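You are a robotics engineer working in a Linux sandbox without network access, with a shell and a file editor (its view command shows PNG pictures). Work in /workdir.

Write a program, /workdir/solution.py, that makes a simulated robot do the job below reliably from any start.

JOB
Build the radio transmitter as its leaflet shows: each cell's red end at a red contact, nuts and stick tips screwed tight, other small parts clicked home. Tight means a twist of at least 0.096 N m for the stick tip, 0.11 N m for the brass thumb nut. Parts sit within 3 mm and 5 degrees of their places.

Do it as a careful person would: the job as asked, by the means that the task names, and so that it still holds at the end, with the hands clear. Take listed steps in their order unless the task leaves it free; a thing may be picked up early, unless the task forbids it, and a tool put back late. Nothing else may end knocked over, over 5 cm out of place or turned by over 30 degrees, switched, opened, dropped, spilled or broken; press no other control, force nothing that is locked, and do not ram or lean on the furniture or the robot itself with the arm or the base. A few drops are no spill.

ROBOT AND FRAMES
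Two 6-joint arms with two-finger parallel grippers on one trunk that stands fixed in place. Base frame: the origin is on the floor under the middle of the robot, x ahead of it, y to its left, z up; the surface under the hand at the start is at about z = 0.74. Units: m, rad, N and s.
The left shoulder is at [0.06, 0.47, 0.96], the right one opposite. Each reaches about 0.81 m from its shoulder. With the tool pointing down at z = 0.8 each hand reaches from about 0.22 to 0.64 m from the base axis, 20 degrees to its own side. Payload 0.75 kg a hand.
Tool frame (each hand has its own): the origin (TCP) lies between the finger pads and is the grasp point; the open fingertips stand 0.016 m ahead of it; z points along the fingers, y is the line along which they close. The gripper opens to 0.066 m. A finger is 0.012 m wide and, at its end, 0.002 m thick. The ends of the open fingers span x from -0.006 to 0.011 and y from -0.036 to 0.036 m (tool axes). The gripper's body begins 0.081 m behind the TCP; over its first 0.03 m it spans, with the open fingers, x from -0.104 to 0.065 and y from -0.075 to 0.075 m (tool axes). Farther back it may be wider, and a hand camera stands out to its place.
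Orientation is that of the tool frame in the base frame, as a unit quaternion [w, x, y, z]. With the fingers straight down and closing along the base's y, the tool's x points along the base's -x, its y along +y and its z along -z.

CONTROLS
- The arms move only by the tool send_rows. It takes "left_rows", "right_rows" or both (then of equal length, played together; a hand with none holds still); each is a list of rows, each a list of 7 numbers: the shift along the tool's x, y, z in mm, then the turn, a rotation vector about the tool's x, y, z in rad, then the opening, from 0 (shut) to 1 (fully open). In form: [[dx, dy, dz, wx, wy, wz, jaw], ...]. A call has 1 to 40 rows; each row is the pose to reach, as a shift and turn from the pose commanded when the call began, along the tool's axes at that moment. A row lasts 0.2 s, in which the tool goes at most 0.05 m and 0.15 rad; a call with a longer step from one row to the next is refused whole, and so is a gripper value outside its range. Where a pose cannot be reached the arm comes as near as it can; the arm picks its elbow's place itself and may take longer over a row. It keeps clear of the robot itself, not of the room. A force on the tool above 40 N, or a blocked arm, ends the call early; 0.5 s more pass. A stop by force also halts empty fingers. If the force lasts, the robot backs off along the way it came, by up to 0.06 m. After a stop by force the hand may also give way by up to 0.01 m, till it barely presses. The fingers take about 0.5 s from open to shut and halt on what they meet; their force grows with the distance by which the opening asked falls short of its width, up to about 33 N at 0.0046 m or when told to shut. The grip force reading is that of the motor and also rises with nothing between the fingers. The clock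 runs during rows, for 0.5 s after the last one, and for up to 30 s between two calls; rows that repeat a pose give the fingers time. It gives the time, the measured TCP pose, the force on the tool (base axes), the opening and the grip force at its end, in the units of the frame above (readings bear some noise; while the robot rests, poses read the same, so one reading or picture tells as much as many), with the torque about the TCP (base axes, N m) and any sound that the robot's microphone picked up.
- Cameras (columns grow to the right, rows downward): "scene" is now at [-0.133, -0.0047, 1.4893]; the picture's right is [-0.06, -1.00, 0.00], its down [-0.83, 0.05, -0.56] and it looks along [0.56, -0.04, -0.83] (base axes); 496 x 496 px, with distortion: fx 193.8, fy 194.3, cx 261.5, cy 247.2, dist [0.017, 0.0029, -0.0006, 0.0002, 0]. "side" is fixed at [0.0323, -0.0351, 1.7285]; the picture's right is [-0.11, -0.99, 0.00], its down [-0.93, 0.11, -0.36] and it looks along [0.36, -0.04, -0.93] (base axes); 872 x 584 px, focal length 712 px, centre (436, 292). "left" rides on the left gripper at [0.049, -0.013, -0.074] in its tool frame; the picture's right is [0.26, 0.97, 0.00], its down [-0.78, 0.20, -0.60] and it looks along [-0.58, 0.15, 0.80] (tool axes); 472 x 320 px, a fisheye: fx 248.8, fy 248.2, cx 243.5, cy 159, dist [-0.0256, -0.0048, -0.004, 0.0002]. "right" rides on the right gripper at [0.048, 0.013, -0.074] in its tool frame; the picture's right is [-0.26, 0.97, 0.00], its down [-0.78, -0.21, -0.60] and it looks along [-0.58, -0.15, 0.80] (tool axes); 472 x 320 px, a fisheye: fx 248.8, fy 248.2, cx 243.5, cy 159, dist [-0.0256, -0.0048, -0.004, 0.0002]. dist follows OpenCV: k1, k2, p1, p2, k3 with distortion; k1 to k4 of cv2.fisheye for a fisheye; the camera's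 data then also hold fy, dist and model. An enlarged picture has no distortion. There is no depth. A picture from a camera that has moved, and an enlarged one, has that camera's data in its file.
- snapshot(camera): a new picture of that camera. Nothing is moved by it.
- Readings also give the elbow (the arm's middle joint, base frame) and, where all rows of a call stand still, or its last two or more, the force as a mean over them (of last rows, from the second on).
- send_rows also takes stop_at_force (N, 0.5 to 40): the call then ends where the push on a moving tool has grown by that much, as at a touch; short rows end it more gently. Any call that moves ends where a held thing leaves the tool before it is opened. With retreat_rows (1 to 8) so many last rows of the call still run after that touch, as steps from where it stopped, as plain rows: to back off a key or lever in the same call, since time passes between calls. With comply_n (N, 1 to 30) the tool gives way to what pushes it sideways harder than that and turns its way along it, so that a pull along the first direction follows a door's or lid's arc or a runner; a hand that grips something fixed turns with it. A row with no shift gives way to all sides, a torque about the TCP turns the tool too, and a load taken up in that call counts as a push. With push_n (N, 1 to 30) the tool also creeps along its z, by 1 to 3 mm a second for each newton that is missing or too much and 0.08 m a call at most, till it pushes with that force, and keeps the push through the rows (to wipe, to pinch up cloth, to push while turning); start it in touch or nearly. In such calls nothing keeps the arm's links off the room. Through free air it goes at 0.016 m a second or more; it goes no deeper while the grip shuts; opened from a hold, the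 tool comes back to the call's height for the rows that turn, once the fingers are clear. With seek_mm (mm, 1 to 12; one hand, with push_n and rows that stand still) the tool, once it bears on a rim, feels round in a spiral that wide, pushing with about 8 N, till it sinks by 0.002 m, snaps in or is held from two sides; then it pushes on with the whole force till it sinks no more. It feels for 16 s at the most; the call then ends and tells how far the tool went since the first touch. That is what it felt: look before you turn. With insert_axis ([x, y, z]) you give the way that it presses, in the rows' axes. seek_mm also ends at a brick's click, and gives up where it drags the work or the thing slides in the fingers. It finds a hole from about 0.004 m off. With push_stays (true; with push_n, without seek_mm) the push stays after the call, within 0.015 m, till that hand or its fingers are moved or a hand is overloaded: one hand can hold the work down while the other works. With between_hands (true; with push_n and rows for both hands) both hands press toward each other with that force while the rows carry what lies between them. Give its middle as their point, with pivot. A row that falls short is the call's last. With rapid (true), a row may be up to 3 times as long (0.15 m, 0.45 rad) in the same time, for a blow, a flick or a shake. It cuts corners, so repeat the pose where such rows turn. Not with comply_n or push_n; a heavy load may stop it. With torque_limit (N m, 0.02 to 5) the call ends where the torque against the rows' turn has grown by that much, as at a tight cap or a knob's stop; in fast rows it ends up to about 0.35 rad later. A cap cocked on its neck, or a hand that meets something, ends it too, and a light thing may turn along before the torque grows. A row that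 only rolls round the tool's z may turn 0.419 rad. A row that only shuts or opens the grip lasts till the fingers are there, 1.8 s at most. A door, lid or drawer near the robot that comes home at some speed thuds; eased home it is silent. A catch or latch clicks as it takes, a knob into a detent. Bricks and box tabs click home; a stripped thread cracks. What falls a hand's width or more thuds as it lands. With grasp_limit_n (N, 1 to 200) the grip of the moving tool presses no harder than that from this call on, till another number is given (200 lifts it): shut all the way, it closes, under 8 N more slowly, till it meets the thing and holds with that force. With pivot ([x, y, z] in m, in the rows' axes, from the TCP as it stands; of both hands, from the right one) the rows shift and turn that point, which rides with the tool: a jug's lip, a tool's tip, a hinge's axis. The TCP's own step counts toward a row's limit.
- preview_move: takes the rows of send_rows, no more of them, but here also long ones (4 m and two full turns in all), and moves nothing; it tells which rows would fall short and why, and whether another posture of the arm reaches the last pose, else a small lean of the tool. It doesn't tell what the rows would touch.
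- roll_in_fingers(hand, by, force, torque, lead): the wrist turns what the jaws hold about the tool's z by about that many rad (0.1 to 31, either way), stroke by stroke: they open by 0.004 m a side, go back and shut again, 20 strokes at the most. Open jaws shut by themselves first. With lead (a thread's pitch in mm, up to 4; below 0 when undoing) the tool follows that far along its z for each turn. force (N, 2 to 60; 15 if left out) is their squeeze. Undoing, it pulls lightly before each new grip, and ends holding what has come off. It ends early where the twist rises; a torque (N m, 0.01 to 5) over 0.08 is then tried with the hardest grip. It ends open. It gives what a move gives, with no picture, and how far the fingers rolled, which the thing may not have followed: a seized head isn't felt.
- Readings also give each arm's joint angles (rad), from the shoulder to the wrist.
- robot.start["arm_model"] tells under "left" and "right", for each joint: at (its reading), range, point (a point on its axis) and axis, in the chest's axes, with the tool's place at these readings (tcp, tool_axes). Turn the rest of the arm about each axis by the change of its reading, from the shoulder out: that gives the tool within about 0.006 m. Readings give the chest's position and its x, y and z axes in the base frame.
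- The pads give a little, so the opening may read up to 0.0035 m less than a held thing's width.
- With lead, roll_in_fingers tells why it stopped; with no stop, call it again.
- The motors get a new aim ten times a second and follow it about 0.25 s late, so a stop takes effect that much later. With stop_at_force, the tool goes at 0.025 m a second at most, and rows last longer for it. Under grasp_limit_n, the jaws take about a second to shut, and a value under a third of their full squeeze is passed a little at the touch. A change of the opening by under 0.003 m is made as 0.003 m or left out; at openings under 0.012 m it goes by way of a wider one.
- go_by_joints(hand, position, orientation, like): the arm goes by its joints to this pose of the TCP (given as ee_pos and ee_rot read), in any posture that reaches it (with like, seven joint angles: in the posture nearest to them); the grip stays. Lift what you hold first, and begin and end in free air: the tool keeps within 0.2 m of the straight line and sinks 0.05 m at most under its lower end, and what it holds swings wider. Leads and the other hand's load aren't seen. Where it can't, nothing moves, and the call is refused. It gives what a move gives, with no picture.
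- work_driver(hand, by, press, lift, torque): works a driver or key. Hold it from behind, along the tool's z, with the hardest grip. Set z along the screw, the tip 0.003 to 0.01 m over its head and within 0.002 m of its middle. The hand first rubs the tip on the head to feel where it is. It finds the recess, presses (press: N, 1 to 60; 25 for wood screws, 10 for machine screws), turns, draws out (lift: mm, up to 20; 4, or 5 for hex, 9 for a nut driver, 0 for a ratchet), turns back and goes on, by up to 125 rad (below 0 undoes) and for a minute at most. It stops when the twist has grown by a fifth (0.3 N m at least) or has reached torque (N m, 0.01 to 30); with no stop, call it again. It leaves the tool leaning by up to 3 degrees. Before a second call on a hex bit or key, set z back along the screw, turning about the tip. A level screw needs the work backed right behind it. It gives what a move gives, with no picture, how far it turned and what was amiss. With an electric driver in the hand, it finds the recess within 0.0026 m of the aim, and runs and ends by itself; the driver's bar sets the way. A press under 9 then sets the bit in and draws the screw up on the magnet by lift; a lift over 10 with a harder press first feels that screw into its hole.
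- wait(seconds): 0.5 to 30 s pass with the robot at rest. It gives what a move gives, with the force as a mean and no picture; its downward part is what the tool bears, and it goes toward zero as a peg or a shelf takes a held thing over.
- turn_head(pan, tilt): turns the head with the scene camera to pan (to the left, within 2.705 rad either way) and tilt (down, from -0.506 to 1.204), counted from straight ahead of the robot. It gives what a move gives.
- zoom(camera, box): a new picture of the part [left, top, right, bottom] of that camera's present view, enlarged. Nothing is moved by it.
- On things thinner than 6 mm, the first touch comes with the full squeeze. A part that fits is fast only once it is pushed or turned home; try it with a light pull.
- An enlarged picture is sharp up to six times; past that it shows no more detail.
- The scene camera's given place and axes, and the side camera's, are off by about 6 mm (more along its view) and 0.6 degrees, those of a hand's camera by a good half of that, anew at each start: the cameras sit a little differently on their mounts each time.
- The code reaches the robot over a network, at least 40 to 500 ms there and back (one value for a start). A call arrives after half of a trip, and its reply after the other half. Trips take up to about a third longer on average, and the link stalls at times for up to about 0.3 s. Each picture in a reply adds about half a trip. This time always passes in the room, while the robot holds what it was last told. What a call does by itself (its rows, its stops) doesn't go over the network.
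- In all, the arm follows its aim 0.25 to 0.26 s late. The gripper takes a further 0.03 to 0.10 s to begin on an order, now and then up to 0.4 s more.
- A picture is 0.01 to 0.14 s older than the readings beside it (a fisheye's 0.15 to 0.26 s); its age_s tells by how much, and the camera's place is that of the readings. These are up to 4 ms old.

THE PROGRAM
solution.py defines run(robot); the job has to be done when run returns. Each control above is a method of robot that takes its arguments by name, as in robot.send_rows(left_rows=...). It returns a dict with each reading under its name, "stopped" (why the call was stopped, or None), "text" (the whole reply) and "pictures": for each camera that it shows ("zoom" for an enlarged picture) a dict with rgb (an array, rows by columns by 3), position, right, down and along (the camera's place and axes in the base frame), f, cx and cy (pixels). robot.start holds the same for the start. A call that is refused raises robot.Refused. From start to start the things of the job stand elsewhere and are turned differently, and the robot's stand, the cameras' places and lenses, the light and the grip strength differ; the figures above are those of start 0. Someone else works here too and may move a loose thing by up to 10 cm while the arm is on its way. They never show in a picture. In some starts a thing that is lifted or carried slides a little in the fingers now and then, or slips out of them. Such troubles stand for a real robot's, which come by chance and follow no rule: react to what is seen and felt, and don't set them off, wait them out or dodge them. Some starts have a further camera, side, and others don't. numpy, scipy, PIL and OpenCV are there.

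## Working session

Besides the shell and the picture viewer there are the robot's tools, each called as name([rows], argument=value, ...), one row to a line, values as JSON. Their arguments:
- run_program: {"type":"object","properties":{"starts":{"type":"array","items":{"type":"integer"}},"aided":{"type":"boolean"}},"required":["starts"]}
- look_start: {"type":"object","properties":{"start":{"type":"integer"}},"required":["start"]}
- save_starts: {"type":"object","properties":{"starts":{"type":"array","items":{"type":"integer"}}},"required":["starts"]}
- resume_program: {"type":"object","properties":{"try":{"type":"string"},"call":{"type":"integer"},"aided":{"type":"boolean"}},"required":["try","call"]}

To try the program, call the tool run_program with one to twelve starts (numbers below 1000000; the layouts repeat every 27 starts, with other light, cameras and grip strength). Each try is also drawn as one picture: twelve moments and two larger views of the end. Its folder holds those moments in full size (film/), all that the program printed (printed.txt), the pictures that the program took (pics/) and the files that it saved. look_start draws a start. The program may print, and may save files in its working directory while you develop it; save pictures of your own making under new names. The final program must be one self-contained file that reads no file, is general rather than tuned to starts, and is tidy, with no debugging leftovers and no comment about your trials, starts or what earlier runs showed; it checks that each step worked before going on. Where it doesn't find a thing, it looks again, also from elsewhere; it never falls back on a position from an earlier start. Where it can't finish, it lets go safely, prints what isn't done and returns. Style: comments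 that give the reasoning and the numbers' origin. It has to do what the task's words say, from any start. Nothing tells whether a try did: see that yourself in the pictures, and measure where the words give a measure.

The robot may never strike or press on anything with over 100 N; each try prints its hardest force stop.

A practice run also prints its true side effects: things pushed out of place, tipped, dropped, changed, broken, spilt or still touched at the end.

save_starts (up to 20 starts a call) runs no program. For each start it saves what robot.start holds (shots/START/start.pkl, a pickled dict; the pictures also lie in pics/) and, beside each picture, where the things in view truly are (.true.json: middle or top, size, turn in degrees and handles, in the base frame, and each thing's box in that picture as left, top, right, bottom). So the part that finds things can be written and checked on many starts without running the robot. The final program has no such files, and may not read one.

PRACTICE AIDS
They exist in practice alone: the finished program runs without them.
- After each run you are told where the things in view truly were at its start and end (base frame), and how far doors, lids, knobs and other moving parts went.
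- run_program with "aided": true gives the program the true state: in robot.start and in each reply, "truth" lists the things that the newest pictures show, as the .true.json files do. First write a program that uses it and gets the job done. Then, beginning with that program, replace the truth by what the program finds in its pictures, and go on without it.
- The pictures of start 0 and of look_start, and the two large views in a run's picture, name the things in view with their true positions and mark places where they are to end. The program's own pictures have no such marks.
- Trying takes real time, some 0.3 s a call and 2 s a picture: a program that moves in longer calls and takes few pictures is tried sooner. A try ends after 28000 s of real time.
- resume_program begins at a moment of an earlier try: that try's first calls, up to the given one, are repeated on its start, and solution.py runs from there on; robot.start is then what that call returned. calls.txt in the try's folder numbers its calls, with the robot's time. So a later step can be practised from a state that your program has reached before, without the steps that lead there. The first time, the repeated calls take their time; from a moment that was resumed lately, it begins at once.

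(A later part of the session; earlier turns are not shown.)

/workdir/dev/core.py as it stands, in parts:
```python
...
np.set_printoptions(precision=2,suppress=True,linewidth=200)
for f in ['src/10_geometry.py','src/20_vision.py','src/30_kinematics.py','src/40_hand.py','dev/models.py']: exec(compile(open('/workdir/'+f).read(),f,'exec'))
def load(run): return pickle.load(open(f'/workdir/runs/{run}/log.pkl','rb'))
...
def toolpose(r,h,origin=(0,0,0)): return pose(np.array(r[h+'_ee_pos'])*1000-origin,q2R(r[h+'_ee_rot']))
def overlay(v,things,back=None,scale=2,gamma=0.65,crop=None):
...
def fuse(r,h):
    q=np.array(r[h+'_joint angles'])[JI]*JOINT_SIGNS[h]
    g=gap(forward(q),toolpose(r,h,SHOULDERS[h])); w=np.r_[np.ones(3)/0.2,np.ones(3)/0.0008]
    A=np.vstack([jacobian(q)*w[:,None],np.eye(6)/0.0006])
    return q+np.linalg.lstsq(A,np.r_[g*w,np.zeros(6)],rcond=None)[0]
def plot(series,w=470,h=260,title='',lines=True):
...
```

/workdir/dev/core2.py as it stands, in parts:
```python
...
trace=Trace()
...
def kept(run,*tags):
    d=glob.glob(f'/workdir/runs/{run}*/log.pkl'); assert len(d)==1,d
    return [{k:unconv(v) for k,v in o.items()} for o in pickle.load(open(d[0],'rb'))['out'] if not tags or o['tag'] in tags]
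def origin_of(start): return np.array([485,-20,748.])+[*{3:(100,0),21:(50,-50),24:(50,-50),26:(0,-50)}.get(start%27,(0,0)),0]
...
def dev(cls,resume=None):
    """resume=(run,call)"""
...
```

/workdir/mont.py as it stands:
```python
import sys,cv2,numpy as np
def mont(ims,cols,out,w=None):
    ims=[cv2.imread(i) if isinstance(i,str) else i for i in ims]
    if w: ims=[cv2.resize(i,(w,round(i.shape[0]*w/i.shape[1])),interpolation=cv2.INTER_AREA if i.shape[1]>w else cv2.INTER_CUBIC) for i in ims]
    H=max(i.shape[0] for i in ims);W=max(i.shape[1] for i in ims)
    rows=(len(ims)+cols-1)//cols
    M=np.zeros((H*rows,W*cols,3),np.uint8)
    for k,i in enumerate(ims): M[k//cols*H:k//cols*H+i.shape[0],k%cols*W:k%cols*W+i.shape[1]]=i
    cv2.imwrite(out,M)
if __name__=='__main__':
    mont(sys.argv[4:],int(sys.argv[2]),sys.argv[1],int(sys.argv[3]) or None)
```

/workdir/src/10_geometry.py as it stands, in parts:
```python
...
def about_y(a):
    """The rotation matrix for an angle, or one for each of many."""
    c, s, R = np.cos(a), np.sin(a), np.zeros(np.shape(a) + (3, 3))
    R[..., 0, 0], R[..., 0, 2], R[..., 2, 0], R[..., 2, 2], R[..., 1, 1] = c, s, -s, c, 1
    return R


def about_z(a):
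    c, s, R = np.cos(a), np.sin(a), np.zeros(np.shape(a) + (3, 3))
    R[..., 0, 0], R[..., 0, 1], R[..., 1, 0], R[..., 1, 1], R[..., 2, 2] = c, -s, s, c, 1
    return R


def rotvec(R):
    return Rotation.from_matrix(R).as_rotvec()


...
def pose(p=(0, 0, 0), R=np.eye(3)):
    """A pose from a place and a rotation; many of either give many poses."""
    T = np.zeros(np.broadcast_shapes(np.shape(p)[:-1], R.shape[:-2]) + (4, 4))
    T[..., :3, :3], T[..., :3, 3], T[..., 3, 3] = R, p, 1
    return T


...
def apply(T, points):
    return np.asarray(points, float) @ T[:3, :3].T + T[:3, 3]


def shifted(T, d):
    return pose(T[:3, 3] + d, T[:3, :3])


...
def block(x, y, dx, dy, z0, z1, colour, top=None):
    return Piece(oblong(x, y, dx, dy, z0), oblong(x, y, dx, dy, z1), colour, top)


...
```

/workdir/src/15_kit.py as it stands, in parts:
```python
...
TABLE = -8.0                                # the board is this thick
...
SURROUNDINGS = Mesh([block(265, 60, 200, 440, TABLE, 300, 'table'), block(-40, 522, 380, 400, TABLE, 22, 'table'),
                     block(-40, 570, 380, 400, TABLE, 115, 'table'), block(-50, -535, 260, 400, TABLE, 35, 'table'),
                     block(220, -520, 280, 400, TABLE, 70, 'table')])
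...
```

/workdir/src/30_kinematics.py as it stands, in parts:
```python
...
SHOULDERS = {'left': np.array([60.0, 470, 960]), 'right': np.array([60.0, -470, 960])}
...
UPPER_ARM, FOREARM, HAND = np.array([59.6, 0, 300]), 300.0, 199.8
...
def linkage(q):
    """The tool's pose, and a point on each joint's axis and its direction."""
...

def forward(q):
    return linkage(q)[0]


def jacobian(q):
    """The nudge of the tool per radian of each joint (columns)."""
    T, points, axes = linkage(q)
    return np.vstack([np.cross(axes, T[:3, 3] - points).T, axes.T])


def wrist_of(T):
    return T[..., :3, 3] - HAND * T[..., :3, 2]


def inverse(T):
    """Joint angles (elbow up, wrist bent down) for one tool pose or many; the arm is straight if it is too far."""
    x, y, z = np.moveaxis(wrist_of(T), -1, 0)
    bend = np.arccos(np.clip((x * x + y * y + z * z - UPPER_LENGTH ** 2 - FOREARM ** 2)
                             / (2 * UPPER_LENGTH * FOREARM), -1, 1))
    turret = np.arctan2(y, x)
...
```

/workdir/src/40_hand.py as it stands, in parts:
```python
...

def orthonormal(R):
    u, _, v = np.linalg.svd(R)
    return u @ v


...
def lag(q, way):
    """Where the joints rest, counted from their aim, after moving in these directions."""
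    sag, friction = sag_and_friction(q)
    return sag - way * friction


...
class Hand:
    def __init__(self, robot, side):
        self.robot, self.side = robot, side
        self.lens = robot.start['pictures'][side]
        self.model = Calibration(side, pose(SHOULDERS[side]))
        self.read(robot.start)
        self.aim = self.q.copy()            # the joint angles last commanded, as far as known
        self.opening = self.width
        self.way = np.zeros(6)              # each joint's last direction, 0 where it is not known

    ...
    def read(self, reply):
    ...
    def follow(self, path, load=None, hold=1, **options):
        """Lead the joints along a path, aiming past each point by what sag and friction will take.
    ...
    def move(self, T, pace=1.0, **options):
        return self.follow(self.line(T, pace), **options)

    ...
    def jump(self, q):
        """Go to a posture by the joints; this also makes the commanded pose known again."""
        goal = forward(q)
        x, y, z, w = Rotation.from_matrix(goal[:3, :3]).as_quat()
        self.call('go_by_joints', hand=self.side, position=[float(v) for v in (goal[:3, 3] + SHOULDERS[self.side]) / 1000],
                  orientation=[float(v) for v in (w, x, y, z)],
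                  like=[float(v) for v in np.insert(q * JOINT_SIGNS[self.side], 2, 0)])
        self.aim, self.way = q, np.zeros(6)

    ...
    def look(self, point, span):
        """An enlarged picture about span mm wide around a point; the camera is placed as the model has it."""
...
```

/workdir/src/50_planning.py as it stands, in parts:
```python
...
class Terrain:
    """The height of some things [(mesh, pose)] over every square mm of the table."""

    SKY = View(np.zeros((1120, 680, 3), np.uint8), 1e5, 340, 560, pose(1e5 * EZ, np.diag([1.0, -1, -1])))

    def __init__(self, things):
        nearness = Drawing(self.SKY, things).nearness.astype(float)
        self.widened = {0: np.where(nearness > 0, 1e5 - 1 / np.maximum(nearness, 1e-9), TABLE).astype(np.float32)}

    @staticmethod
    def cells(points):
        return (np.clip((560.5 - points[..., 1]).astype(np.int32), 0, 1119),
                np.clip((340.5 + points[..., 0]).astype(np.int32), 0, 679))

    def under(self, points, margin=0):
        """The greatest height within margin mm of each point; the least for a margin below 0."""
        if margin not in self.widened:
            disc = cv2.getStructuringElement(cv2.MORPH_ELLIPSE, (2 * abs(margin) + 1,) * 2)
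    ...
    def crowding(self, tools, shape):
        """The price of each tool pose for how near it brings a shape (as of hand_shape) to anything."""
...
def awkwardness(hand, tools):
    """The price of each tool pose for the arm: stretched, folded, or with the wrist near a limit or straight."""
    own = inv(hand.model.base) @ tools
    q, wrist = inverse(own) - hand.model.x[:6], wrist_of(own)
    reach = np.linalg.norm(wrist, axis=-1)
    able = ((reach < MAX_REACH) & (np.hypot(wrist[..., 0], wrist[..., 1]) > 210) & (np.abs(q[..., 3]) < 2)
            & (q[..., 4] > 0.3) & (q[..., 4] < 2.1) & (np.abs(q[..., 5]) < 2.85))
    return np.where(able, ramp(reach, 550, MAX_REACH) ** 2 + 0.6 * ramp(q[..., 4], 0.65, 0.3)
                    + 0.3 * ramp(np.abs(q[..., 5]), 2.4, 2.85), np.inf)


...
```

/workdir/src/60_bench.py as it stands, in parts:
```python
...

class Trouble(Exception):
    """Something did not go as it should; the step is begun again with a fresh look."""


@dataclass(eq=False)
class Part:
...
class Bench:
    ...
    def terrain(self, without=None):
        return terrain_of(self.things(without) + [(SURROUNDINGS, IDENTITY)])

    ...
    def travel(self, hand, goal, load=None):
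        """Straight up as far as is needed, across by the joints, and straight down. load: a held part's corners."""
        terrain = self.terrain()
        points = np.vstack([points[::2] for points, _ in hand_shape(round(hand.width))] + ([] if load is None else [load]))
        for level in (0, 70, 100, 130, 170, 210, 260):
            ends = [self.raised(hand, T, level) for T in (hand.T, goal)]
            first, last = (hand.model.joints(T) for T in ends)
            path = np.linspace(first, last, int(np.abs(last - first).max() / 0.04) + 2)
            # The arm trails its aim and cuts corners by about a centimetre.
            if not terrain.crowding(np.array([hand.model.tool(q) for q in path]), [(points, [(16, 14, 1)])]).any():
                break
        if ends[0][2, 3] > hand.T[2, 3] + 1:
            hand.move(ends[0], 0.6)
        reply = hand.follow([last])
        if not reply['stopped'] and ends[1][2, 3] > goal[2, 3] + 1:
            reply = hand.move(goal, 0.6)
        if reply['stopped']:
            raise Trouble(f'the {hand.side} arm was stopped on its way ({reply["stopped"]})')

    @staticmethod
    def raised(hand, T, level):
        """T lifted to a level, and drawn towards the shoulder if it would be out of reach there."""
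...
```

```bash
cd /workdir && cat > /tmp/c.py <<'E'
exec(open('/workdir/dev/core2.py').read())
import collections
for s in (81,83,84,93,98,102,106,107):
    L=load(f'028_start{s}')['log']; last={}; o=origin_of(s)
    for i,l in enumerate(L):
        r=l['r']
        if l['name']=='send_rows':
            side='left' if 'left_rows' in l['k'] else 'right'; rows=l['k'][side+'_rows']
            q=np.delete(r[side+'_joint angles'],2)*JOINT_SIGNS[side]; T=toolpose(r,side,o)
            t=' | '.join(x for x in r['text'].split('\n') if not x.startswith(('left_','right_','chest','head','time_s','truth','right joints','left joints','stops so')))
            if side in last:
                E=last[side][1]@pose(rows[-1][:3],rot(rows[-1][3:6])); g=gap(E,T); bad=np.linalg.norm(g[:3])>25 or np.linalg.norm(g[3:])>0.15
                if bad or r['stopped'] or 'short' in t or 'heard' in t: print(s,i+1,side,len(rows),'q0',last[side][0],'q1',q,'p',T[:3,3].round(),'err',g[:3].round(),t[:200])
        for side in('left','right'):
            if side+'_ee_pos' in r: last[side]=(np.delete(r[side+'_joint angles'],2)*JOINT_SIGNS[side],toolpose(r,side,o))
E
python3 /tmp/c.py | cut -c1-400 | head -30; head -40 runs/028_start81/prof.txt | tail -32 | cut -c1-150
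```

```text
81 129 right 4 q0 [ 1.19  0.24  2.17 -0.94  1.1  -0.53] q1 [ 1.19  0.35  2.19 -1.    1.03 -0.42] p [-175. -215.   89.] err [ 1.  2. 25.] right hand out of reach, approached as far as the arm can: row 3 (row 3: the arm would meet the robot's body; short by 0.019 m and 0.0 rad)
81 197 right 3 q0 [ 1.32  0.13  2.48 -1.69  0.67 -2.21] q1 [ 1.32  0.2   2.48 -1.77  0.68 -2.12] p [-221. -148.   99.] err [-1. -1.  9.] right hand out of reach, approached as far as the arm can: row 2 (row 2: the arm would meet the robot's body; short by 0.006 m and 0.0 rad)
81 209 right 5 q0 [ 1.71  0.18  2.3  -1.26  1.09 -0.7 ] q1 [ 1.71  0.27  2.31 -1.3   1.07 -0.61] p [-300. -121.  126.] err [-0. -1. 43.] right hand out of reach, approached as far as the arm can: row 3 (row 3: the arm would meet the robot's body; short by 0.016 m and 0.017 rad)
83 31 left 10 q0 [-1.39  0.67  1.55  0.94  1.19 -0.68] q1 [-1.49  0.58  1.8   1.11  1.25  0.01] p [-224.  102.  108.] err [ 5. -7.  7.] left hand out of reach, approached as far as the arm can: row 9 (row 9: the arm would meet the robot's body; short by 0.005 m and 0.105 rad)
83 156 right 15 q0 [ 0.18  0.05  2.62  1.16  0.82 -0.5 ] q1 [ 0.41  0.08  2.55  0.64  0.84 -0.48] p [-285. -293.   70.] err [-13.  41.  21.] right hand out of reach, approached as far as the arm can: row 7 (row 7: the arm would meet the robot's body; short by 0.01 m and 0.157 rad)
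83 169 right 12 q0 [0.1  0.78 1.38 0.3  1.66 1.48] q1 [-0.37  0.66  1.96  0.68  1.44  1.18] p [-138. -428.   52.] err [61. 77. 11.] the right forearm leant on something, up to 14 N | stopped in row 9 (right hand): the force on the tool passed its limit at 41 N (the readings are from after the stop); the commanded pose is now the m
83 198 right 7 q0 [ 1.3   0.6   1.75 -0.9   1.12  0.62] q1 [ 1.35  0.56  1.84 -0.95  1.1   0.46] p [-197.  -95.   76.] err [36. 10.  5.] right hand out of reach, approached as far as the arm can: row 3 (row 3: the arm would meet the robot's body; short by 0.008 m and 0.105 rad)
83 209 right 15 q0 [ 0.3   0.73  2.44  2.15  1.37 -2.04] q1 [ 0.68  0.38  1.98  0.79  0.69 -1.58] p [-152. -113.   83.] err [ -3. -13. -28.] 
84 187 right 3 q0 [ 0.64  0.85  0.97 -0.55  0.95  2.31] q1 [ 0.63  0.88  0.99 -0.58  0.91  2.34] p [  38. -143.  108.] err [ 7.  6. 26.] 
84 232 left 16 q0 [-1.13  0.48  1.82  0.97  0.84 -0.39] q1 [-1.31  0.63  1.78  1.15  1.13  0.55] p [-254.  120.   83.] err [19.  7. 14.] left hand out of reach, approached as far as the arm can: row 11 (row 11: the arm would meet the robot's body; short by 0.003 m and 0.07 rad)
84 238 left 13 q0 [-0.14  0.87  1.54 -1.1   1.52  0.9 ] q1 [-0.09  0.98  1.59 -1.37  1.64  1.31] p [-141.  260.   68.] err [ 5. 18. 23.] stopped in row 5 (left hand): the force on the tool passed its limit at 47 N (the readings are from after the stop); the commanded pose is now the measured one
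93 143 right 4 q0 [ 1.42  0.21  2.21 -0.81  1.19 -0.34] q1 [ 1.42  0.29  2.23 -0.84  1.12 -0.26] p [-251. -201.   98.] err [-0.  2. 34.] right hand out of reach, approached as far as the arm can: row 2 (row 2: the arm would meet the robot's body; short by 0.009 m and 0.0 rad)
93 169 right 4 q0 [ 1.4   0.18  2.29 -1.06  1.01 -0.57] q1 [ 1.4   0.26  2.3  -1.11  0.97 -0.47] p [-227. -180.  102.] err [-0.  1. 11.] right hand out of reach, approached as far as the arm can: row 3 (row 3: the arm would meet the robot's body; short by 0.005 m and 0.0 rad)
93 236 left 3 q0 [-1.44  0.67  1.5   0.72  1.4   0.21] q1 [-1.44  0.67  1.51  0.72  1.39  0.2 ] p [-240.   87.   96.] err [-1. -3. 35.] left hand out of reach, approached as far as the arm can: row 1 (row 1: the arm would meet the robot's body; short by 0.011 m and 0.017 rad)
98 132 right 15 q0 [ 1.12  0.38  2.23 -1.15  0.98 -1.98] q1 [ 1.16  0.39  2.23 -1.11  0.99 -1.62] p [-164. -225.   76.] err [ 53. -23.   6.] right hand out of reach, approached as far as the arm can: row 4 (row 4: the arm would meet the robot's body; short by 0.005 m and 0.122 rad)
98 135 right 16 q0 [ 1.16  0.39  2.22 -1.11  0.99 -1.62] q1 [ 1.16  0.39  2.22 -1.11  0.99 -1.62] p [-163. -224.   76.] err [-90. -50.  43.] right hand out of reach, approached as far as the arm can: row 1 (row 1: the arm would meet the robot's body; short by 0.013 m and 0.105 rad)
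98 138 right 16 q0 [ 1.16  0.39  2.22 -1.11  0.99 -1.62] q1 [ 1.16  0.39  2.22 -1.11  0.99 -1.62] p [-163. -224.   76.] err [ -9.  43. -15.] right hand out of reach, approached as far as the arm can: row 1 (row 1: the arm would meet the robot's body; short by 0.013 m and 0.105 rad)
98 139 right 3 q0 [ 1.16  0.39  2.22 -1.11  0.99 -1.62] q1 [ 1.17  0.39  2.22 -1.11  0.99 -1.62] p [-164. -222.   76.] err [ 11. -18.  -7.] right hand out of reach, approached as far as the arm can: row 1 (row 1: the arm would meet the robot's body; short by 0.01 m and 0.105 rad)
98 140 right 15 q0 [ 1.17  0.39  2.22 -1.11  0.99 -1.62] q1 [ 1.17  0.39  2.22 -1.12  0.99 -1.62] p [-164. -222.   77.] err [35. 62. 29.] right hand out of reach, approached as far as the arm can: row 1 (row 1: the arm would meet the robot's body; short by 0.017 m and 0.122 rad)
98 141 right 7 q0 [ 1.17  0.39  2.22 -1.12  0.99 -1.62] q1 [ 1.17  0.39  2.22 -1.12  0.99 -1.62] p [-164. -222.   77.] err [ 44. -50.  -1.] right hand out of reach, approached as far as the arm can: row 1 (row 1: the arm would meet the robot's body; short by 0.007 m and 0.122 rad)
98 142 right 15 q0 [ 1.17  0.39  2.22 -1.12  0.99 -1.62] q1 [ 0.66  0.45  2.57 -3.06  1.12 -1.78] p [ -93. -211.   95.] err [7. 7. 9.] right hand out of reach, approached as far as the arm can: row 14 (row 14: joint 4 at its end (1 is at the shoulder); short by 0.005 m and 0.14 rad)
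98 143 right 40 q0 [ 0.66  0.45  2.57 -3.06  1.12 -1.78] q1 [ 0.66  0.45  2.57 -3.06  1.13 -1.79] p [ -94. -212.   95.] err [40. -8. 19.] right hand out of reach, approached as far as the arm can: row 1 (row 1: joint 4 at its end (1 is at the shoulder); short by 0.007 m and 0.122 rad)
98 147 right 15 q0 [ 0.79  0.47  2.57 -2.79  1.14 -1.7 ] q1 [ 0.78  0.47  2.53 -3.06  1.11 -1.81] p [-115. -165.   94.] err [126. -64.  28.] right hand out of reach, approached as far as the arm can: row 3 (row 3: joint 4 at its end (1 is at the shoulder); short by 0.006 m and 0.052 rad)
98 148 right 15 q0 [ 0.78  0.47  2.53 -3.06  1.11 -1.81] q1 [ 0.78  0.47  2.53 -3.06  1.11 -1.81] p [-116. -164.   94.] err [161.  89.  87.] right hand out of reach, approached as far as the arm can: row 1 (row 1: joint 4 at its end (1 is at the shoulder); short by 0.009 m and 0.122 rad)
98 149 right 7 q0 [ 0.78  0.47  2.53 -3.06  1.11 -1.81] q1 [ 0.79  0.47  2.53 -3.06  1.11 -1.82] p [-119. -160.   94.] err [ 69. -38. -43.] right hand out of reach, approached as far as the arm can: row 1 (row 1: joint 4 at its end (1 is at the shoulder); short by 0.016 m and 0.105 rad)
98 157 right 6 q0 [0.36 0.87 1.26 0.8  0.97 1.94] q1 [0.49 0.98 1.06 0.64 1.   1.96] p [ 44. -84.  25.] err [ 33. -30.  -5.] stopped in row 5 (right hand): the force on the tool passed its limit at 40 N (the readings are from after the stop); the commanded pose is now the measured one
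98 184 right 3 q0 [ 1.35  0.72  1.59 -0.89  1.51 -0.43] q1 [ 1.35  0.72  1.59 -0.89  1.51 -0.44] p [-188. -104.   96.] err [-0. -3. 40.] right hand out of reach, approached as far as the arm can: row 1 (row 1: the arm would meet the robot's body; short by 0.024 m and 0.017 rad)
98 246 left 2 q0 [-1.36  0.81  1.27  0.7   1.41  0.24] q1 [-1.39  0.84  1.24  0.72  1.41  0.25] p [-210.   44.   73.] err [19. 13. 10.] left hand out of reach, approached as far as the arm can: row 1 (row 1: the arm would meet the robot's body; short by 0.024 m and 0.07 rad)
98 311 left 4 q0 [-1.23  0.35  1.94  0.47  1.48  2.19] q1 [-1.23  0.48  1.96  0.48  1.36  2.12] p [-248.  254.   77.] err [-1.  3. 14.] left hand out of reach, approached as far as the arm can: row 3 (row 3: the arm would meet the robot's body; short by 0.007 m and 0.0 rad)
98 314 left 16 q0 [-1.23  0.48  1.95  0.48  1.36  2.12] q1 [-1.33  0.43  2.09  0.58  1.26  1.25] p [-262.  262.   74.] err [ 28. -19.  -8.] left hand out of reach, approached as far as the arm can: row 7 (row 7: the arm would meet the robot's body; short by 0.003 m and 0.105 rad)
     1493  190.364    0.128  190.364    0.128 {built-in method select.select}
       62    0.525    0.008  166.010    2.678 /workdir/src/60_bench.py:99(go_to_view)
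      239    0.003    0.000  156.281    0.654 /workdir/src/40_hand.py:149(call)
      167    0.064    0.000  155.365    0.930 /workdir/src/40_hand.py:160(play)
       14    0.003    0.000  146.794   10.485 /workdir/src/60_bench.py:239(measure)
       64    0.036    0.001  140.061    2.188 /workdir/src/60_bench.py:64(travel)
      103    0.007    0.000  135.712    1.318 /workdir/src/40_hand.py:187(follow)
        2    0.005    0.003   68.522   34.261 /workdir/src/60_bench.py:170(calibrate)
       62    0.015    0.000   32.057    0.517 /workdir/src/40_hand.py:279(look)
        1    0.000    0.000   30.870   30.870 /workdir/src/60_bench.py:199(overview)
        1    0.022    0.022   27.164   27.164 /workdir/src/60_bench.py:214(take_stock)
       42    0.002    0.000   24.552    0.585 /workdir/src/60_bench.py:124(shot)
     1696   16.695    0.010   23.425    0.014 /workdir/src/20_vision.py:47(__init__)
       62    0.001    0.000   20.440    0.330 /workdir/src/40_hand.py:271(rest)
       39    0.001    0.000   18.191    0.466 /workdir/src/40_hand.py:203(move)
        9    0.086    0.010   15.437    1.715 /workdir/src/25_finding.py:133(colour_spots)
        9    0.432    0.048   13.870    1.541 /workdir/src/25_finding.py:33(__init__)
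       31    0.625    0.020   10.784    0.348 /workdir/src/25_finding.py:101(colour_poses)
        1    0.001    0.001    9.382    9.382 /workdir/src/60_bench.py:143(find_board)
       43    0.085    0.002    8.406    0.195 /workdir/src/20_vision.py:210(align)
      132    0.017    0.000    6.953    0.053 /workdir/src/20_vision.py:220(edges)
        2    0.001    0.000    6.479    3.240 /workdir/src/60_bench.py:139(panorama)
       40    0.003    0.000    5.735    0.143 /workdir/src/40_hand.py:299(place_camera)
      279    0.651    0.002    5.724    0.021 /workdir/src/25_finding.py:90(colour_merit)
       57    0.001    0.000    5.481    0.096 /workdir/src/60_bench.py:32(__post_init__)
       57    3.554    0.062    5.480    0.096 /workdir/src/25_finding.py:11(colour_maps)
      279    3.378    0.012    4.086    0.015 /workdir/src/25_finding.py:79(weigh)
        7    0.001    0.000    3.975    0.568 /workdir/src/60_bench.py:130(zoom_on)
     1301    0.974    0.001    3.969    0.003 /workdir/src/50_planning.py:49(under)
```

```bash
cd /workdir && cat > /tmp/c.py <<'E'
exec(open('/workdir/dev/core2.py').read())
bad=[];ok=[]
for s in (81,83,84,93,98,102,106,107):
    L=load(f'028_start{s}')['log']
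    for i,l in enumerate(L):
        r=l['r']
        if l['name']=='send_rows':
            side='left' if 'left_rows' in l['k'] else 'right'; T=toolpose(r,side)
            if "robot's body" in r['text']:
                if not bad: print([k for k in r if not k.startswith(('left','right'))],r['stopped'])
                if bad and np.abs(bad[-1]-T).max()<3: continue
                bad.append(T)
            else: ok.append(T)
def pts(T): return apply(T,BODY)
for T in bad[:22]:
    P=pts(T); k=P[:,0].argmin(); print('wrist',wrist_of(T).round(),'minx',P[k].round(),'tool',BODY[k].round(),'tcp',T[:3,3].round())
bad=np.array(bad); ok=np.array(ok)
for top in (880,900,920,940,960,1000,1100):
    f=lambda T:np.where(pts(T)[:,2]<top,pts(T)[:,0],999).min()
    print(top,np.sort([f(T) for T in bad]).round()[[0,3,8,-9,-4,-2,-1]],np.sort([f(T) for T in ok]).round()[:8])
E
python3 /tmp/c.py
```

```text
['stopped', 'text', 'time_s', 'chest position', 'chest axes', 'head pan, tilt', 'truth'] None
wrist [ 183. -164.  974.] minx [ 106. -155.  964.] tool [ -45.   45. -245.] tcp [ 310. -235.  837.]
wrist [ 122. -226.  975.] minx [  47. -205.  972.] tool [  45.  -45. -245.] tcp [ 264. -168.  847.]
wrist [  20. -176.  980.] minx [ -50. -143.  968.] tool [ -45.  -45. -245.] tcp [ 185. -141.  874.]
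wrist [ 93.  51. 959.] minx [ 23.  37. 927.] tool [ -45.  -45. -245.] tcp [261.  82. 856.]
wrist [ 272. -379.  993.] minx [ 156. -336.  898.] tool [ 65.  28. -62.] tcp [ 200. -313.  818.]
wrist [150. -68. 960.] minx [  80. -102.  968.] tool [  45.   45. -245.] tcp [ 288. -115.  824.]
wrist [172.  59. 944.] minx [ 98.  71. 924.] tool [ -45.  -45. -245.] tcp [331. 100. 831.]
wrist [ 109. -155.  986.] minx [  32. -142.  976.] tool [ -45.   45. -245.] tcp [ 234. -221.  846.]
wrist [ 112. -175.  984.] minx [  38. -195.  974.] tool [ -45.   45. -245.] tcp [ 258. -200.  850.]
wrist [125.  -5. 986.] minx [ 55. -39. 974.] tool [ -45.  -45. -245.] tcp [246.  67. 844.]
wrist [ 188. -176.  956.] minx [ 116. -153.  939.] tool [ -45.  -45. -245.] tcp [ 321. -245.  824.]
wrist [ 186. -175.  956.] minx [ 114. -152.  939.] tool [ -45.  -45. -245.] tcp [ 321. -242.  825.]
wrist [162. -17. 946.] minx [ 91.   1. 921.] tool [ -45.   45. -245.] tcp [ 297. -124.  844.]
wrist [156. -45. 966.] minx [ 88. -81. 955.] tool [ -45.  -45. -245.] tcp [275.  24. 821.]
wrist [188. 106. 970.] minx [ 97. 166. 910.] tool [-104.   35. -140.] tcp [238. 234. 825.]
wrist [144. 126. 965.] minx [ 67. 186. 887.] tool [-104.  -35. -140.] tcp [223. 242. 822.]
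wrist [153. 140. 982.] minx [ 77. 125. 992.] tool [ -45.  -45. -245.] tcp [229. 250. 834.]
wrist [ 170. -120.  943.] minx [ 101. -148.  966.] tool [  45.   45. -245.] tcp [ 294. -208.  813.]
wrist [200.  -0. 961.] minx [129.  32. 964.] tool [ -45.  -45. -245.] tcp [349.  61. 842.]
wrist [ 116. -194.  969.] minx [  49. -167.  938.] tool [ -45.  -45. -245.] tcp [ 278. -247.  864.]
wrist [  99. -189.  979.] minx [  22. -195.  967.] tool [ -45.   45. -245.] tcp [ 240. -237.  846.]
wrist [ 288. -337.  994.] minx [ 171. -306.  918.] tool [ 25. -75. -81.] tcp [ 215. -262.  824.]
880 [  8.  82. 106. 154. 172. 201. 227.] [ 8. 23. 71. 82. 82. 89. 90. 90.]
900 [  8.  73. 100. 145. 172. 179. 187.] [ 8.  8. 57. 71. 73. 82. 82. 82.]
920 [  8.  71.  89. 130. 171. 172. 174.] [ 8.  8. 20. 35. 71. 82. 82. 82.]
940 [ -0.  54.  86. 116. 156. 172. 174.] [-0.  8.  8. 23. 49. 50. 53. 54.]
960 [-38.  46.  69. 107. 156. 172. 174.] [-38.   8.   8.  23.  28.  33.  46.  49.]
1000 [-50.  23.  49. 101. 156. 172. 174.] [-50. -50.   0.  22.  23.  28.  28.  28.]
1100 [-50.  23.  49. 101. 156. 172. 174.] [-50. -50. -49.  22.  23.  28.  28.  28.]
```

```bash
cd /workdir && cat > solution.py <<'E'
exec(open('/workdir/dev/core2.py').read())
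@dev(Bench)
def run(B):
    rng=np.random.default_rng(0); out=[]
    for h in B.hands: h.jump(PARKED[h.side])
    for h in B.hands:
        n=0
        while n<450:
            s=1 if h.side=='left' else -1
            P=pose((rng.uniform(200,420),s*rng.uniform(-100,420),rng.uniform(745,900)),about_z(rng.uniform(-3.2,3.2))@about_y(rng.uniform(0,55)*DEG)@about_z(rng.uniform(-3.2,3.2))@np.diag([-1.,1,-1]))
            if not np.isfinite(awkwardness(h,P[None])[0]): continue
            W=apply(P,BODY)
            if not 60<np.where(W[:,2]<960,W[:,0],999).min()<230: continue
            M=inv(pose(SHOULDERS[h.side])@forward(h.aim))@P
            r=B.robot.preview_move(**{h.side+'_rows':[[*map(float,M[:3,3]),*map(float,rotvec(M[:3,:3])),1.0]]}); n+=1
            out.append((h.side,P,r['text']))
    pickle.dump(out,open('probe.pkl','wb'))
    import collections,re
    for k,v in collections.Counter(re.sub(r'[-0-9.]+','#',o[2])[:250] for o in out).most_common(6): print(v,k)
E
```

```text
(no output)
```

run_program(starts=[1], aided=true)

```text
start 1: the program ran to its end; ended at 72 s after 902 calls; force stops 0; side effects: none; picture: runs/029_start1/film.png
truly, at the start (base frame, m): stick unit middle [0.595, -0.07, 0.776], turned -98.0 degrees; stick unit middle [0.592, -0.288, 0.776], turned -64.0 degrees; transmitter cover middle [0.51, 0.185, 0.773], turned 0.0 degrees; lithium cell middle [0.286, 0.205, 0.757], turned 4.0 degrees; stick tip middle [0.32, -0.17, 0.758], turned -90.0 degrees; trim knob middle [0.594, -0.137, 0.756], turned -74.0 degrees; brass thumb nut middle [0.34, -0.299, 0.754], turned -76.0 degrees; lithium cell middle [0.331, 0.087, 0.757], turned -3.0 degrees; stick tip middle [0.431, -0.189, 0.755], turned 29.0 degrees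; trim knob middle [0.571, -0.22, 0.756], turned -157.0 degrees; brass thumb nut middle [0.475, -0.287, 0.754], turned -162.0 degrees; display module middle [0.357, -0.219, 0.757], turned 34.0 degrees; radio module middle [0.513, -0.147, 0.76], turned 124.0 degrees; transmitter aerial middle [0.435, -0.275, 0.794], turned -90.0 degrees; folded club t-shirt middle [0.43, -0.468, 0.771], turned -89.0 degrees; folded club t-shirt middle [0.438, -0.463, 0.75], turned -91.0 degrees
truly, at the end (base frame, m): stick unit middle [0.595, -0.07, 0.776], turned -98.0 degrees; stick unit middle [0.592, -0.288, 0.776], turned -64.0 degrees; transmitter cover middle [0.51, 0.185, 0.773], turned 0.0 degrees; lithium cell middle [0.286, 0.205, 0.757], turned 4.0 degrees; stick tip middle [0.32, -0.17, 0.758], turned -90.0 degrees; trim knob middle [0.594, -0.137, 0.756], turned -74.0 degrees; brass thumb nut middle [0.34, -0.299, 0.754], turned -76.0 degrees; lithium cell middle [0.331, 0.087, 0.757], turned -3.0 degrees; stick tip middle [0.431, -0.189, 0.755], turned 29.0 degrees; trim knob middle [0.571, -0.22, 0.756], turned -157.0 degrees; brass thumb nut middle [0.475, -0.287, 0.754], turned -162.0 degrees; display module middle [0.357, -0.219, 0.757], turned 34.0 degrees; radio module middle [0.513, -0.147, 0.76], turned 124.0 degrees; transmitter aerial middle [0.435, -0.275, 0.794], turned -90.0 degrees; dusting brush middle [0.34, 0.465, 0.783], turned -90.0 degrees; alcohol bottle middle [0.445, 0.47, 0.788], turned -90.0 degrees
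627 every row is in reach
67 left hand would fall short: row # (row #: joint # at its end (# is at the shoulder); short by # m and # rad; another posture of the arm reaches the last pose)
62 right hand would fall short: row # (row #: joint # at its end (# is at the shoulder); short by # m and # rad; another posture of the arm reaches the last pose)
43 left hand would fall short: row # (row #: the arm would meet the robot's body; short by # m and # rad; no clear posture reaches the last pose from here; it does with the tool turned by [#, #, #] rad about the base axes)
41 right hand would fall short: row # (row #: the arm would meet the robot's body; short by # m and # rad; no clear posture reaches the last pose from here; it does with the tool turned by [#, #, #] rad about the base axes)
17 left hand would fall short: row # (row #: the arm would meet the robot's body; short by # m and # rad; no clear posture reaches the last pose from here)
calls 902 real 72 s
```

```bash
cd /workdir && cat > /tmp/c.py <<'E'
exec(open('/workdir/dev/core2.py').read())
O=pickle.load(open('runs/029_start1/probe.pkl','rb'))
D=[(s,P,('no clear' in t)) for s,P,t in O if 'every row' in t or ('no clear' in t and "robot's body" in t)]
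P=np.array([d[1] for d in D]); y=np.array([d[2] for d in D]); print(len(y),y.sum())
def boxdist(W,x,z): return np.hypot(np.maximum(W[...,0]-x,0),np.maximum(W[...,2]-z,0))
W=BODY@P[:,:3,:3].transpose(0,2,1)+P[:,None,:3,3]
def best(d):
    o=np.argsort(d); e=np.cumsum(~y[o])+(y.sum()-np.cumsum(y[o])); k=e.argmin(); return e[k],d[o][k],d[y].max(),d[~y].min()
R=[(*best(boxdist(W,x,z).min(1)),x,z) for x in range(60,190,10) for z in range(820,930,10)]
for r in sorted(R)[:4]: print(np.array(r))
# spheres model: wrist + mid + hand
import itertools
res=[]
rng=np.random.default_rng(0)
def model(p):
    x,z,r1,r2,r3,r4,r5,c=p
    pts=np.array([[0,0,-200],[0,0,-150],[0,55,-96],[0,-55,-96],[-70,0,-110],[45,0,-85],[0,0,-245]]); rr=np.array([r1,r2,r3,r3,r4,r5,c])
    Q=pts@P[:,:3,:3].transpose(0,2,1)+P[:,None,:3,3]; return (boxdist(Q,x,z)-rr).min(1)
p=np.array([140,890,60,50,30,40,30,30.]); e=best(model(p))
for i in range(4000):
    q=p+rng.normal(size=8)*rng.choice([1,3,8])*(rng.random(8)<0.4); f=best(model(q))
    if f[0]+0.3*(f[2]-f[3])<=e[0]+0.3*(e[2]-e[3]): p,e=q,f
print(p,np.array(e))
d=model(p); print([ (P[k,:3,3].round(),wrist_of(P[k]).round(),d[k].round(),y[k]) for k in np.flatnonzero((d<e[1])!=y)][:8])
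E
python3 /tmp/c.py
```

```text
743 116
[ 47.    32.82 108.41   1.33 130.   830.  ]
[ 49.    12.49  80.13   0.   150.   850.  ]
[ 49.    21.45  94.27   0.   140.   840.  ]
[ 49.    46.71 122.55  13.45 120.   820.  ]
[172.73 891.68   2.27  67.16  32.49  17.54  20.65  50.07] [ 43.   -17.54  32.07 -29.47]
[(array([239., 102., 755.]), array([241., 118., 954.]), np.float64(-4.0), np.True_), (array([231., -93., 812.]), array([220.,  18., 978.]), np.float64(-7.0), np.True_), (array([227., 220., 787.]), array([252., 198., 984.]), np.float64(-10.0), np.True_), (array([226., 325., 799.]), array([281., 478., 915.]), np.float64(6.0), np.True_), (array([201., 113., 812.]), array([320., 138., 971.]), np.float64(18.0), np.True_), (array([205., 415., 791.]), array([302., 391., 964.]), np.float64(-1.0), np.True_), (array([204., 402., 747.]), array([283., 416., 930.]), np.float64(-13.0), np.True_), (array([224., 193., 773.]), array([262.,  51., 909.]), np.float64(-16.0), np.True_)]
```

```bash
cd /workdir && cat > /tmp/c.py <<'E'
exec(open('/workdir/dev/core2.py').read())
O=pickle.load(open('runs/029_start1/probe.pkl','rb'))
D=[(s,P,('no clear' in t)) for s,P,t in O if 'every row' in t or ('no clear' in t and "robot's body" in t)]
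P=np.array([d[1] for d in D]); y=np.array([d[2] for d in D])
el=np.array([linkage(inverse(shifted(d[1],-SHOULDERS[d[0]])))[1][2]+SHOULDERS[d[0]] for d in D])
ims=[]
for name,pt in (('tcp',[0,0,0]),('-60',[0,0,-60]),('-100',[0,0,-100]),('housing',[-80,0,-110]),('-150',[0,0,-150]),('wrist',[0,0,-200])):
    Q=P[:,:3,:3]@np.array(pt,float)+P[:,:3,3]
    ims.append(plot([(Q[~y,0],Q[~y,2]),(Q[y,0],Q[y,2])],title=name,lines=False,w=400,h=280))
cv2.imwrite('/tmp/m.png',np.vstack([np.hstack(ims[:3]),np.hstack(ims[3:])]))
E
python3 /tmp/c.py
```

```text
(no output)
```

View /tmp/m.png

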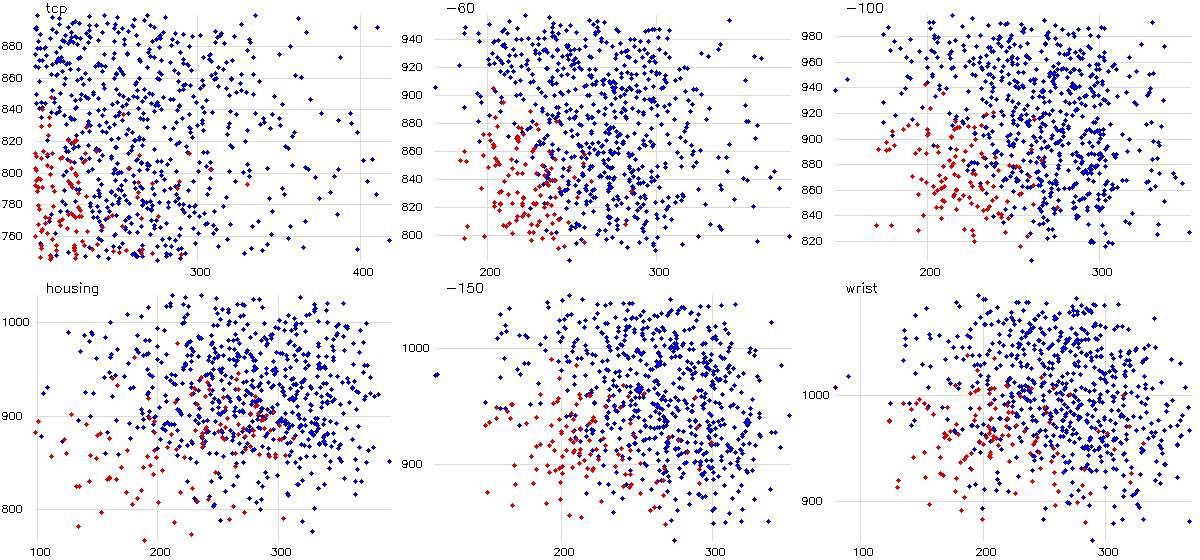

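```bash
cd /workdir && cat > /tmp/c.py <<'E'
exec(open('/workdir/dev/core2.py').read())
from scipy.optimize import minimize
O=pickle.load(open('runs/029_start1/probe.pkl','rb'))
D=[(s,P,('no clear' in t)) for s,P,t in O if 'every row' in t or ('no clear' in t and "robot's body" in t)]
P=np.array([d[1] for d in D]); y=np.array([d[2] for d in D])
el=np.array([linkage(inverse(shifted(d[1],-SHOULDERS[d[0]])))[1][2]+SHOULDERS[d[0]] for d in D])
def boxdist(W,x,z):
    a,b=W[...,0]-x,W[...,2]-z; return np.hypot(np.maximum(a,0),np.maximum(b,0))+np.minimum(np.maximum(a,b),0)
G=dict(cam=[[49,0,-74]],rail=[[0,60,-96],[0,-60,-96]],hous=[[-80,0,-100]],mid=[[0,0,-140]],wrist=[[0,0,-200]],back=[[0,0,-240]],fing=[[0,36,0],[0,-36,0],[0,55,-50],[0,-55,-50]],camb=[[49,0,-110]],h2=[[-50,0,-140]])
Q={k:np.array(v,float)@P[:,:3,:3].transpose(0,2,1)+P[:,None,:3,3] for k,v in G.items()}
Q['fore']=np.stack([wrist_of(P)*(1-s)+el*s for s in(0.15,0.3)],1)
def model(p): return np.array([boxdist(q,p[0],p[1]).min(1)-r for q,r in zip(Q.values(),p[2:])])
def loss(p): d=model(p).min(0); return np.logaddexp(0,np.where(y,d,-d)/2.0).sum()
rng=np.random.default_rng(0); R=[]
for k in range(14):
    r=minimize(loss,np.r_[rng.uniform(110,170),rng.uniform(850,900),rng.uniform(20,70,len(Q))],method='Powell',options=dict(maxfev=3000)); R.append((r.fun,r.x))
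for f,p in sorted(R,key=lambda r:r[0])[:3]:
    m=model(p); d=m.min(0); print(round(f),p[:2],dict(zip(Q,p[2:].round().tolist())),((d<0)!=y).sum(),d[y].max(),d[~y].min(),np.bincount(m.argmin(0)[y]))
E
python3 /tmp/c.py
```

```text
53 [205.13 873.5 ] {'cam': -22.0, 'rail': -8.0, 'hous': -24.0, 'mid': -53.0, 'wrist': -69.0, 'back': -58.0, 'fing': -17.0, 'camb': -20.0, 'h2': 20.0, 'fore': -16.0} 25 6.38471185349194 -9.851079471815163 [ 6 29  5  0  0  0 57  2 17]
55 [210.23 876.14] {'cam': -25.0, 'rail': -11.0, 'hous': -27.0, 'mid': -30.0, 'wrist': -122.0, 'back': -29.0, 'fing': -22.0, 'camb': -58.0, 'h2': 15.0, 'fore': -25.0} 24 5.962500272353289 -9.784541258851593 [ 7 30  9  0  0  0 58  0 12]
56 [203.01 872.33] {'cam': -20.0, 'rail': -6.0, 'hous': -110.0, 'mid': -246.0, 'wrist': -112.0, 'back': -71.0, 'fing': -16.0, 'camb': -18.0, 'h2': 23.0, 'fore': -11.0} 27 6.5629677511142575 -9.474113969995539 [ 7 29  0  0  0  0 56  2 22]
```

```bash
cd /workdir && python3 - <<'E'
s=open('src/30_kinematics.py').read()
s=s.replace('''def forward(q):
    return linkage(q)[0]
''','''def forward(q):
    """The tool's pose for one set of joint angles or many."""
    turret, shoulder, elbow, roll, pitch, spin = np.moveaxis(q, -1, 0)
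    fore = about_z(turret) @ about_y(shoulder + elbow)
    tool = fore @ about_z(roll) @ about_y(pitch) @ about_z(spin)
    return pose(about_z(turret) @ about_y(shoulder) @ UPPER_ARM + FOREARM * fore[..., 2] + HAND * tool[..., 2], tool)


def clear_of_trunk(q):
    """Whether the robot lets its hand be there: balls on the hand against the trunk's upper front edge.

    The edge and the balls' sizes are fitted to what preview_move refuses, and hold 8 mm to spare.
    """
    balls = np.array([[0, 36, 0, 16], [0, -36, 0, 16], [0, 55, -50, 16], [0, -55, -50, 16], [0, 60, -96, 25], [0, -60, -96, 25],
                      [49, 0, -74, 11], [49, 0, -110, 13], [-80, 0, -100, 9], [-50, 0, -140, 53], [0, 0, -200, 45]])
    T = forward(q)
    beyond = (T[..., [0, 2], :3] @ balls[:, :3].T + T[..., [0, 2], 3:] - [[120], [-112]]).clip(0)
    return (np.linalg.norm(beyond, axis=-2) > balls[:, 3]).all(-1)
''')
open('src/30_kinematics.py','w').write(s)
s=open('src/50_planning.py').read()
s=s.replace("& (np.abs(q[..., 5]) < 2.85))","& (np.abs(q[..., 5]) < 2.85) & clear_of_trunk(q))")
open('src/50_planning.py','w').write(s)
s=open('src/15_kit.py').read()
s=s.replace("block(-40, 570, 380, 400, TABLE, 115, 'table')","block(-40, 560, 380, 400, TABLE, 100, 'table')")
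open('src/15_kit.py','w').write(s)
s=open('src/40_hand.py').read()
s=s.replace('''            if reply['stopped']:
                self.aim = self.q - lag(self.q, 0)
                break
        return reply
''','''            if reply['stopped'] or 'out of reach' in reply['text']:
                self.aim, self.astray = self.q - lag(self.q, 0), True
                raise Trouble(f'the {self.side} arm was stopped: {reply["stopped"] or "out of reach"}')
        return reply
''')
s=s.replace("self.aim, self.way = q, np.zeros(6)","self.aim, self.way, self.astray = q, np.zeros(6), False")
s=s.replace('''        self.opening = self.width
''','''        self.astray = True                  # whether the aim is only guessed, as after a stop
        self.opening = self.width
''')
s=s.replace('''def orthonormal(R):''','''class Trouble(Exception):
    """Something did not go as it should; the step is begun again with a fresh look."""


def orthonormal(R):''')
open('src/40_hand.py','w').write(s)
s=open('src/60_bench.py').read()
s=s.replace('''class Trouble(Exception):
    """Something did not go as it should; the step is begun again with a fresh look."""


''','')
a=s.index("            if not terrain.crowding(np.array([hand.model.tool"); b=s.index("    @staticmethod")
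s=s[:a]+'''            crowded = terrain.crowding(np.array([hand.model.tool(q) for q in path]), [(points, [(16, 14, 1)])]).any()
            if not crowded and clear_of_trunk(path).all():
                break
        if ends[0][2, 3] > hand.T[2, 3] + 1:
            hand.move(ends[0], 0.6)
        if hand.astray:
            hand.jump(hand.aim)
        hand.follow([last])
        if ends[1][2, 3] > goal[2, 3] + 1:
            hand.move(goal, 0.6)
        trace('travel', hand.side, level, gap(goal, hand.T)[:3])

'''+s[b:]
open('src/60_bench.py','w').write(s)
E
cat > /tmp/c.py <<'E'
exec(open('/workdir/dev/core2.py').read())
O=pickle.load(open('runs/029_start1/probe.pkl','rb'))
D=[(s,P,('no clear' in t)) for s,P,t in O if 'every row' in t or ('no clear' in t and "robot's body" in t)]
y=np.array([d[2] for d in D]); c=clear_of_trunk(np.array([inverse(shifted(d[1],-SHOULDERS[d[0]])) for d in D])); print('missed',(y&c).sum(),'false',(~y&~c).sum())
for s in (81,83,84,93,98,102,106,107):
    for l in load(f'028_start{s}')['log']:
        r=l['r']
        if l['name']=='send_rows' and "robot's body" in r['text']:
            side='left' if 'left_rows' in l['k'] else 'right'; print(int(clear_of_trunk(fuse(r,side))),end='')
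# contact sheet of the overview results
ims=[]
for s in (81,83,102,107):
    o=kept(f'028_start{s}','overview')[0]; ims.append(overlay(o['view'],o['things'][2:],scale=1)[60:500,60:1060])
cv2.imwrite('/tmp/m.png',np.vstack([np.hstack(ims[:2]),np.hstack(ims[2:])]))
E
python3 /tmp/c.py
```

```text
missed 2 false 47
1010000110000000000000011110000000000111
```

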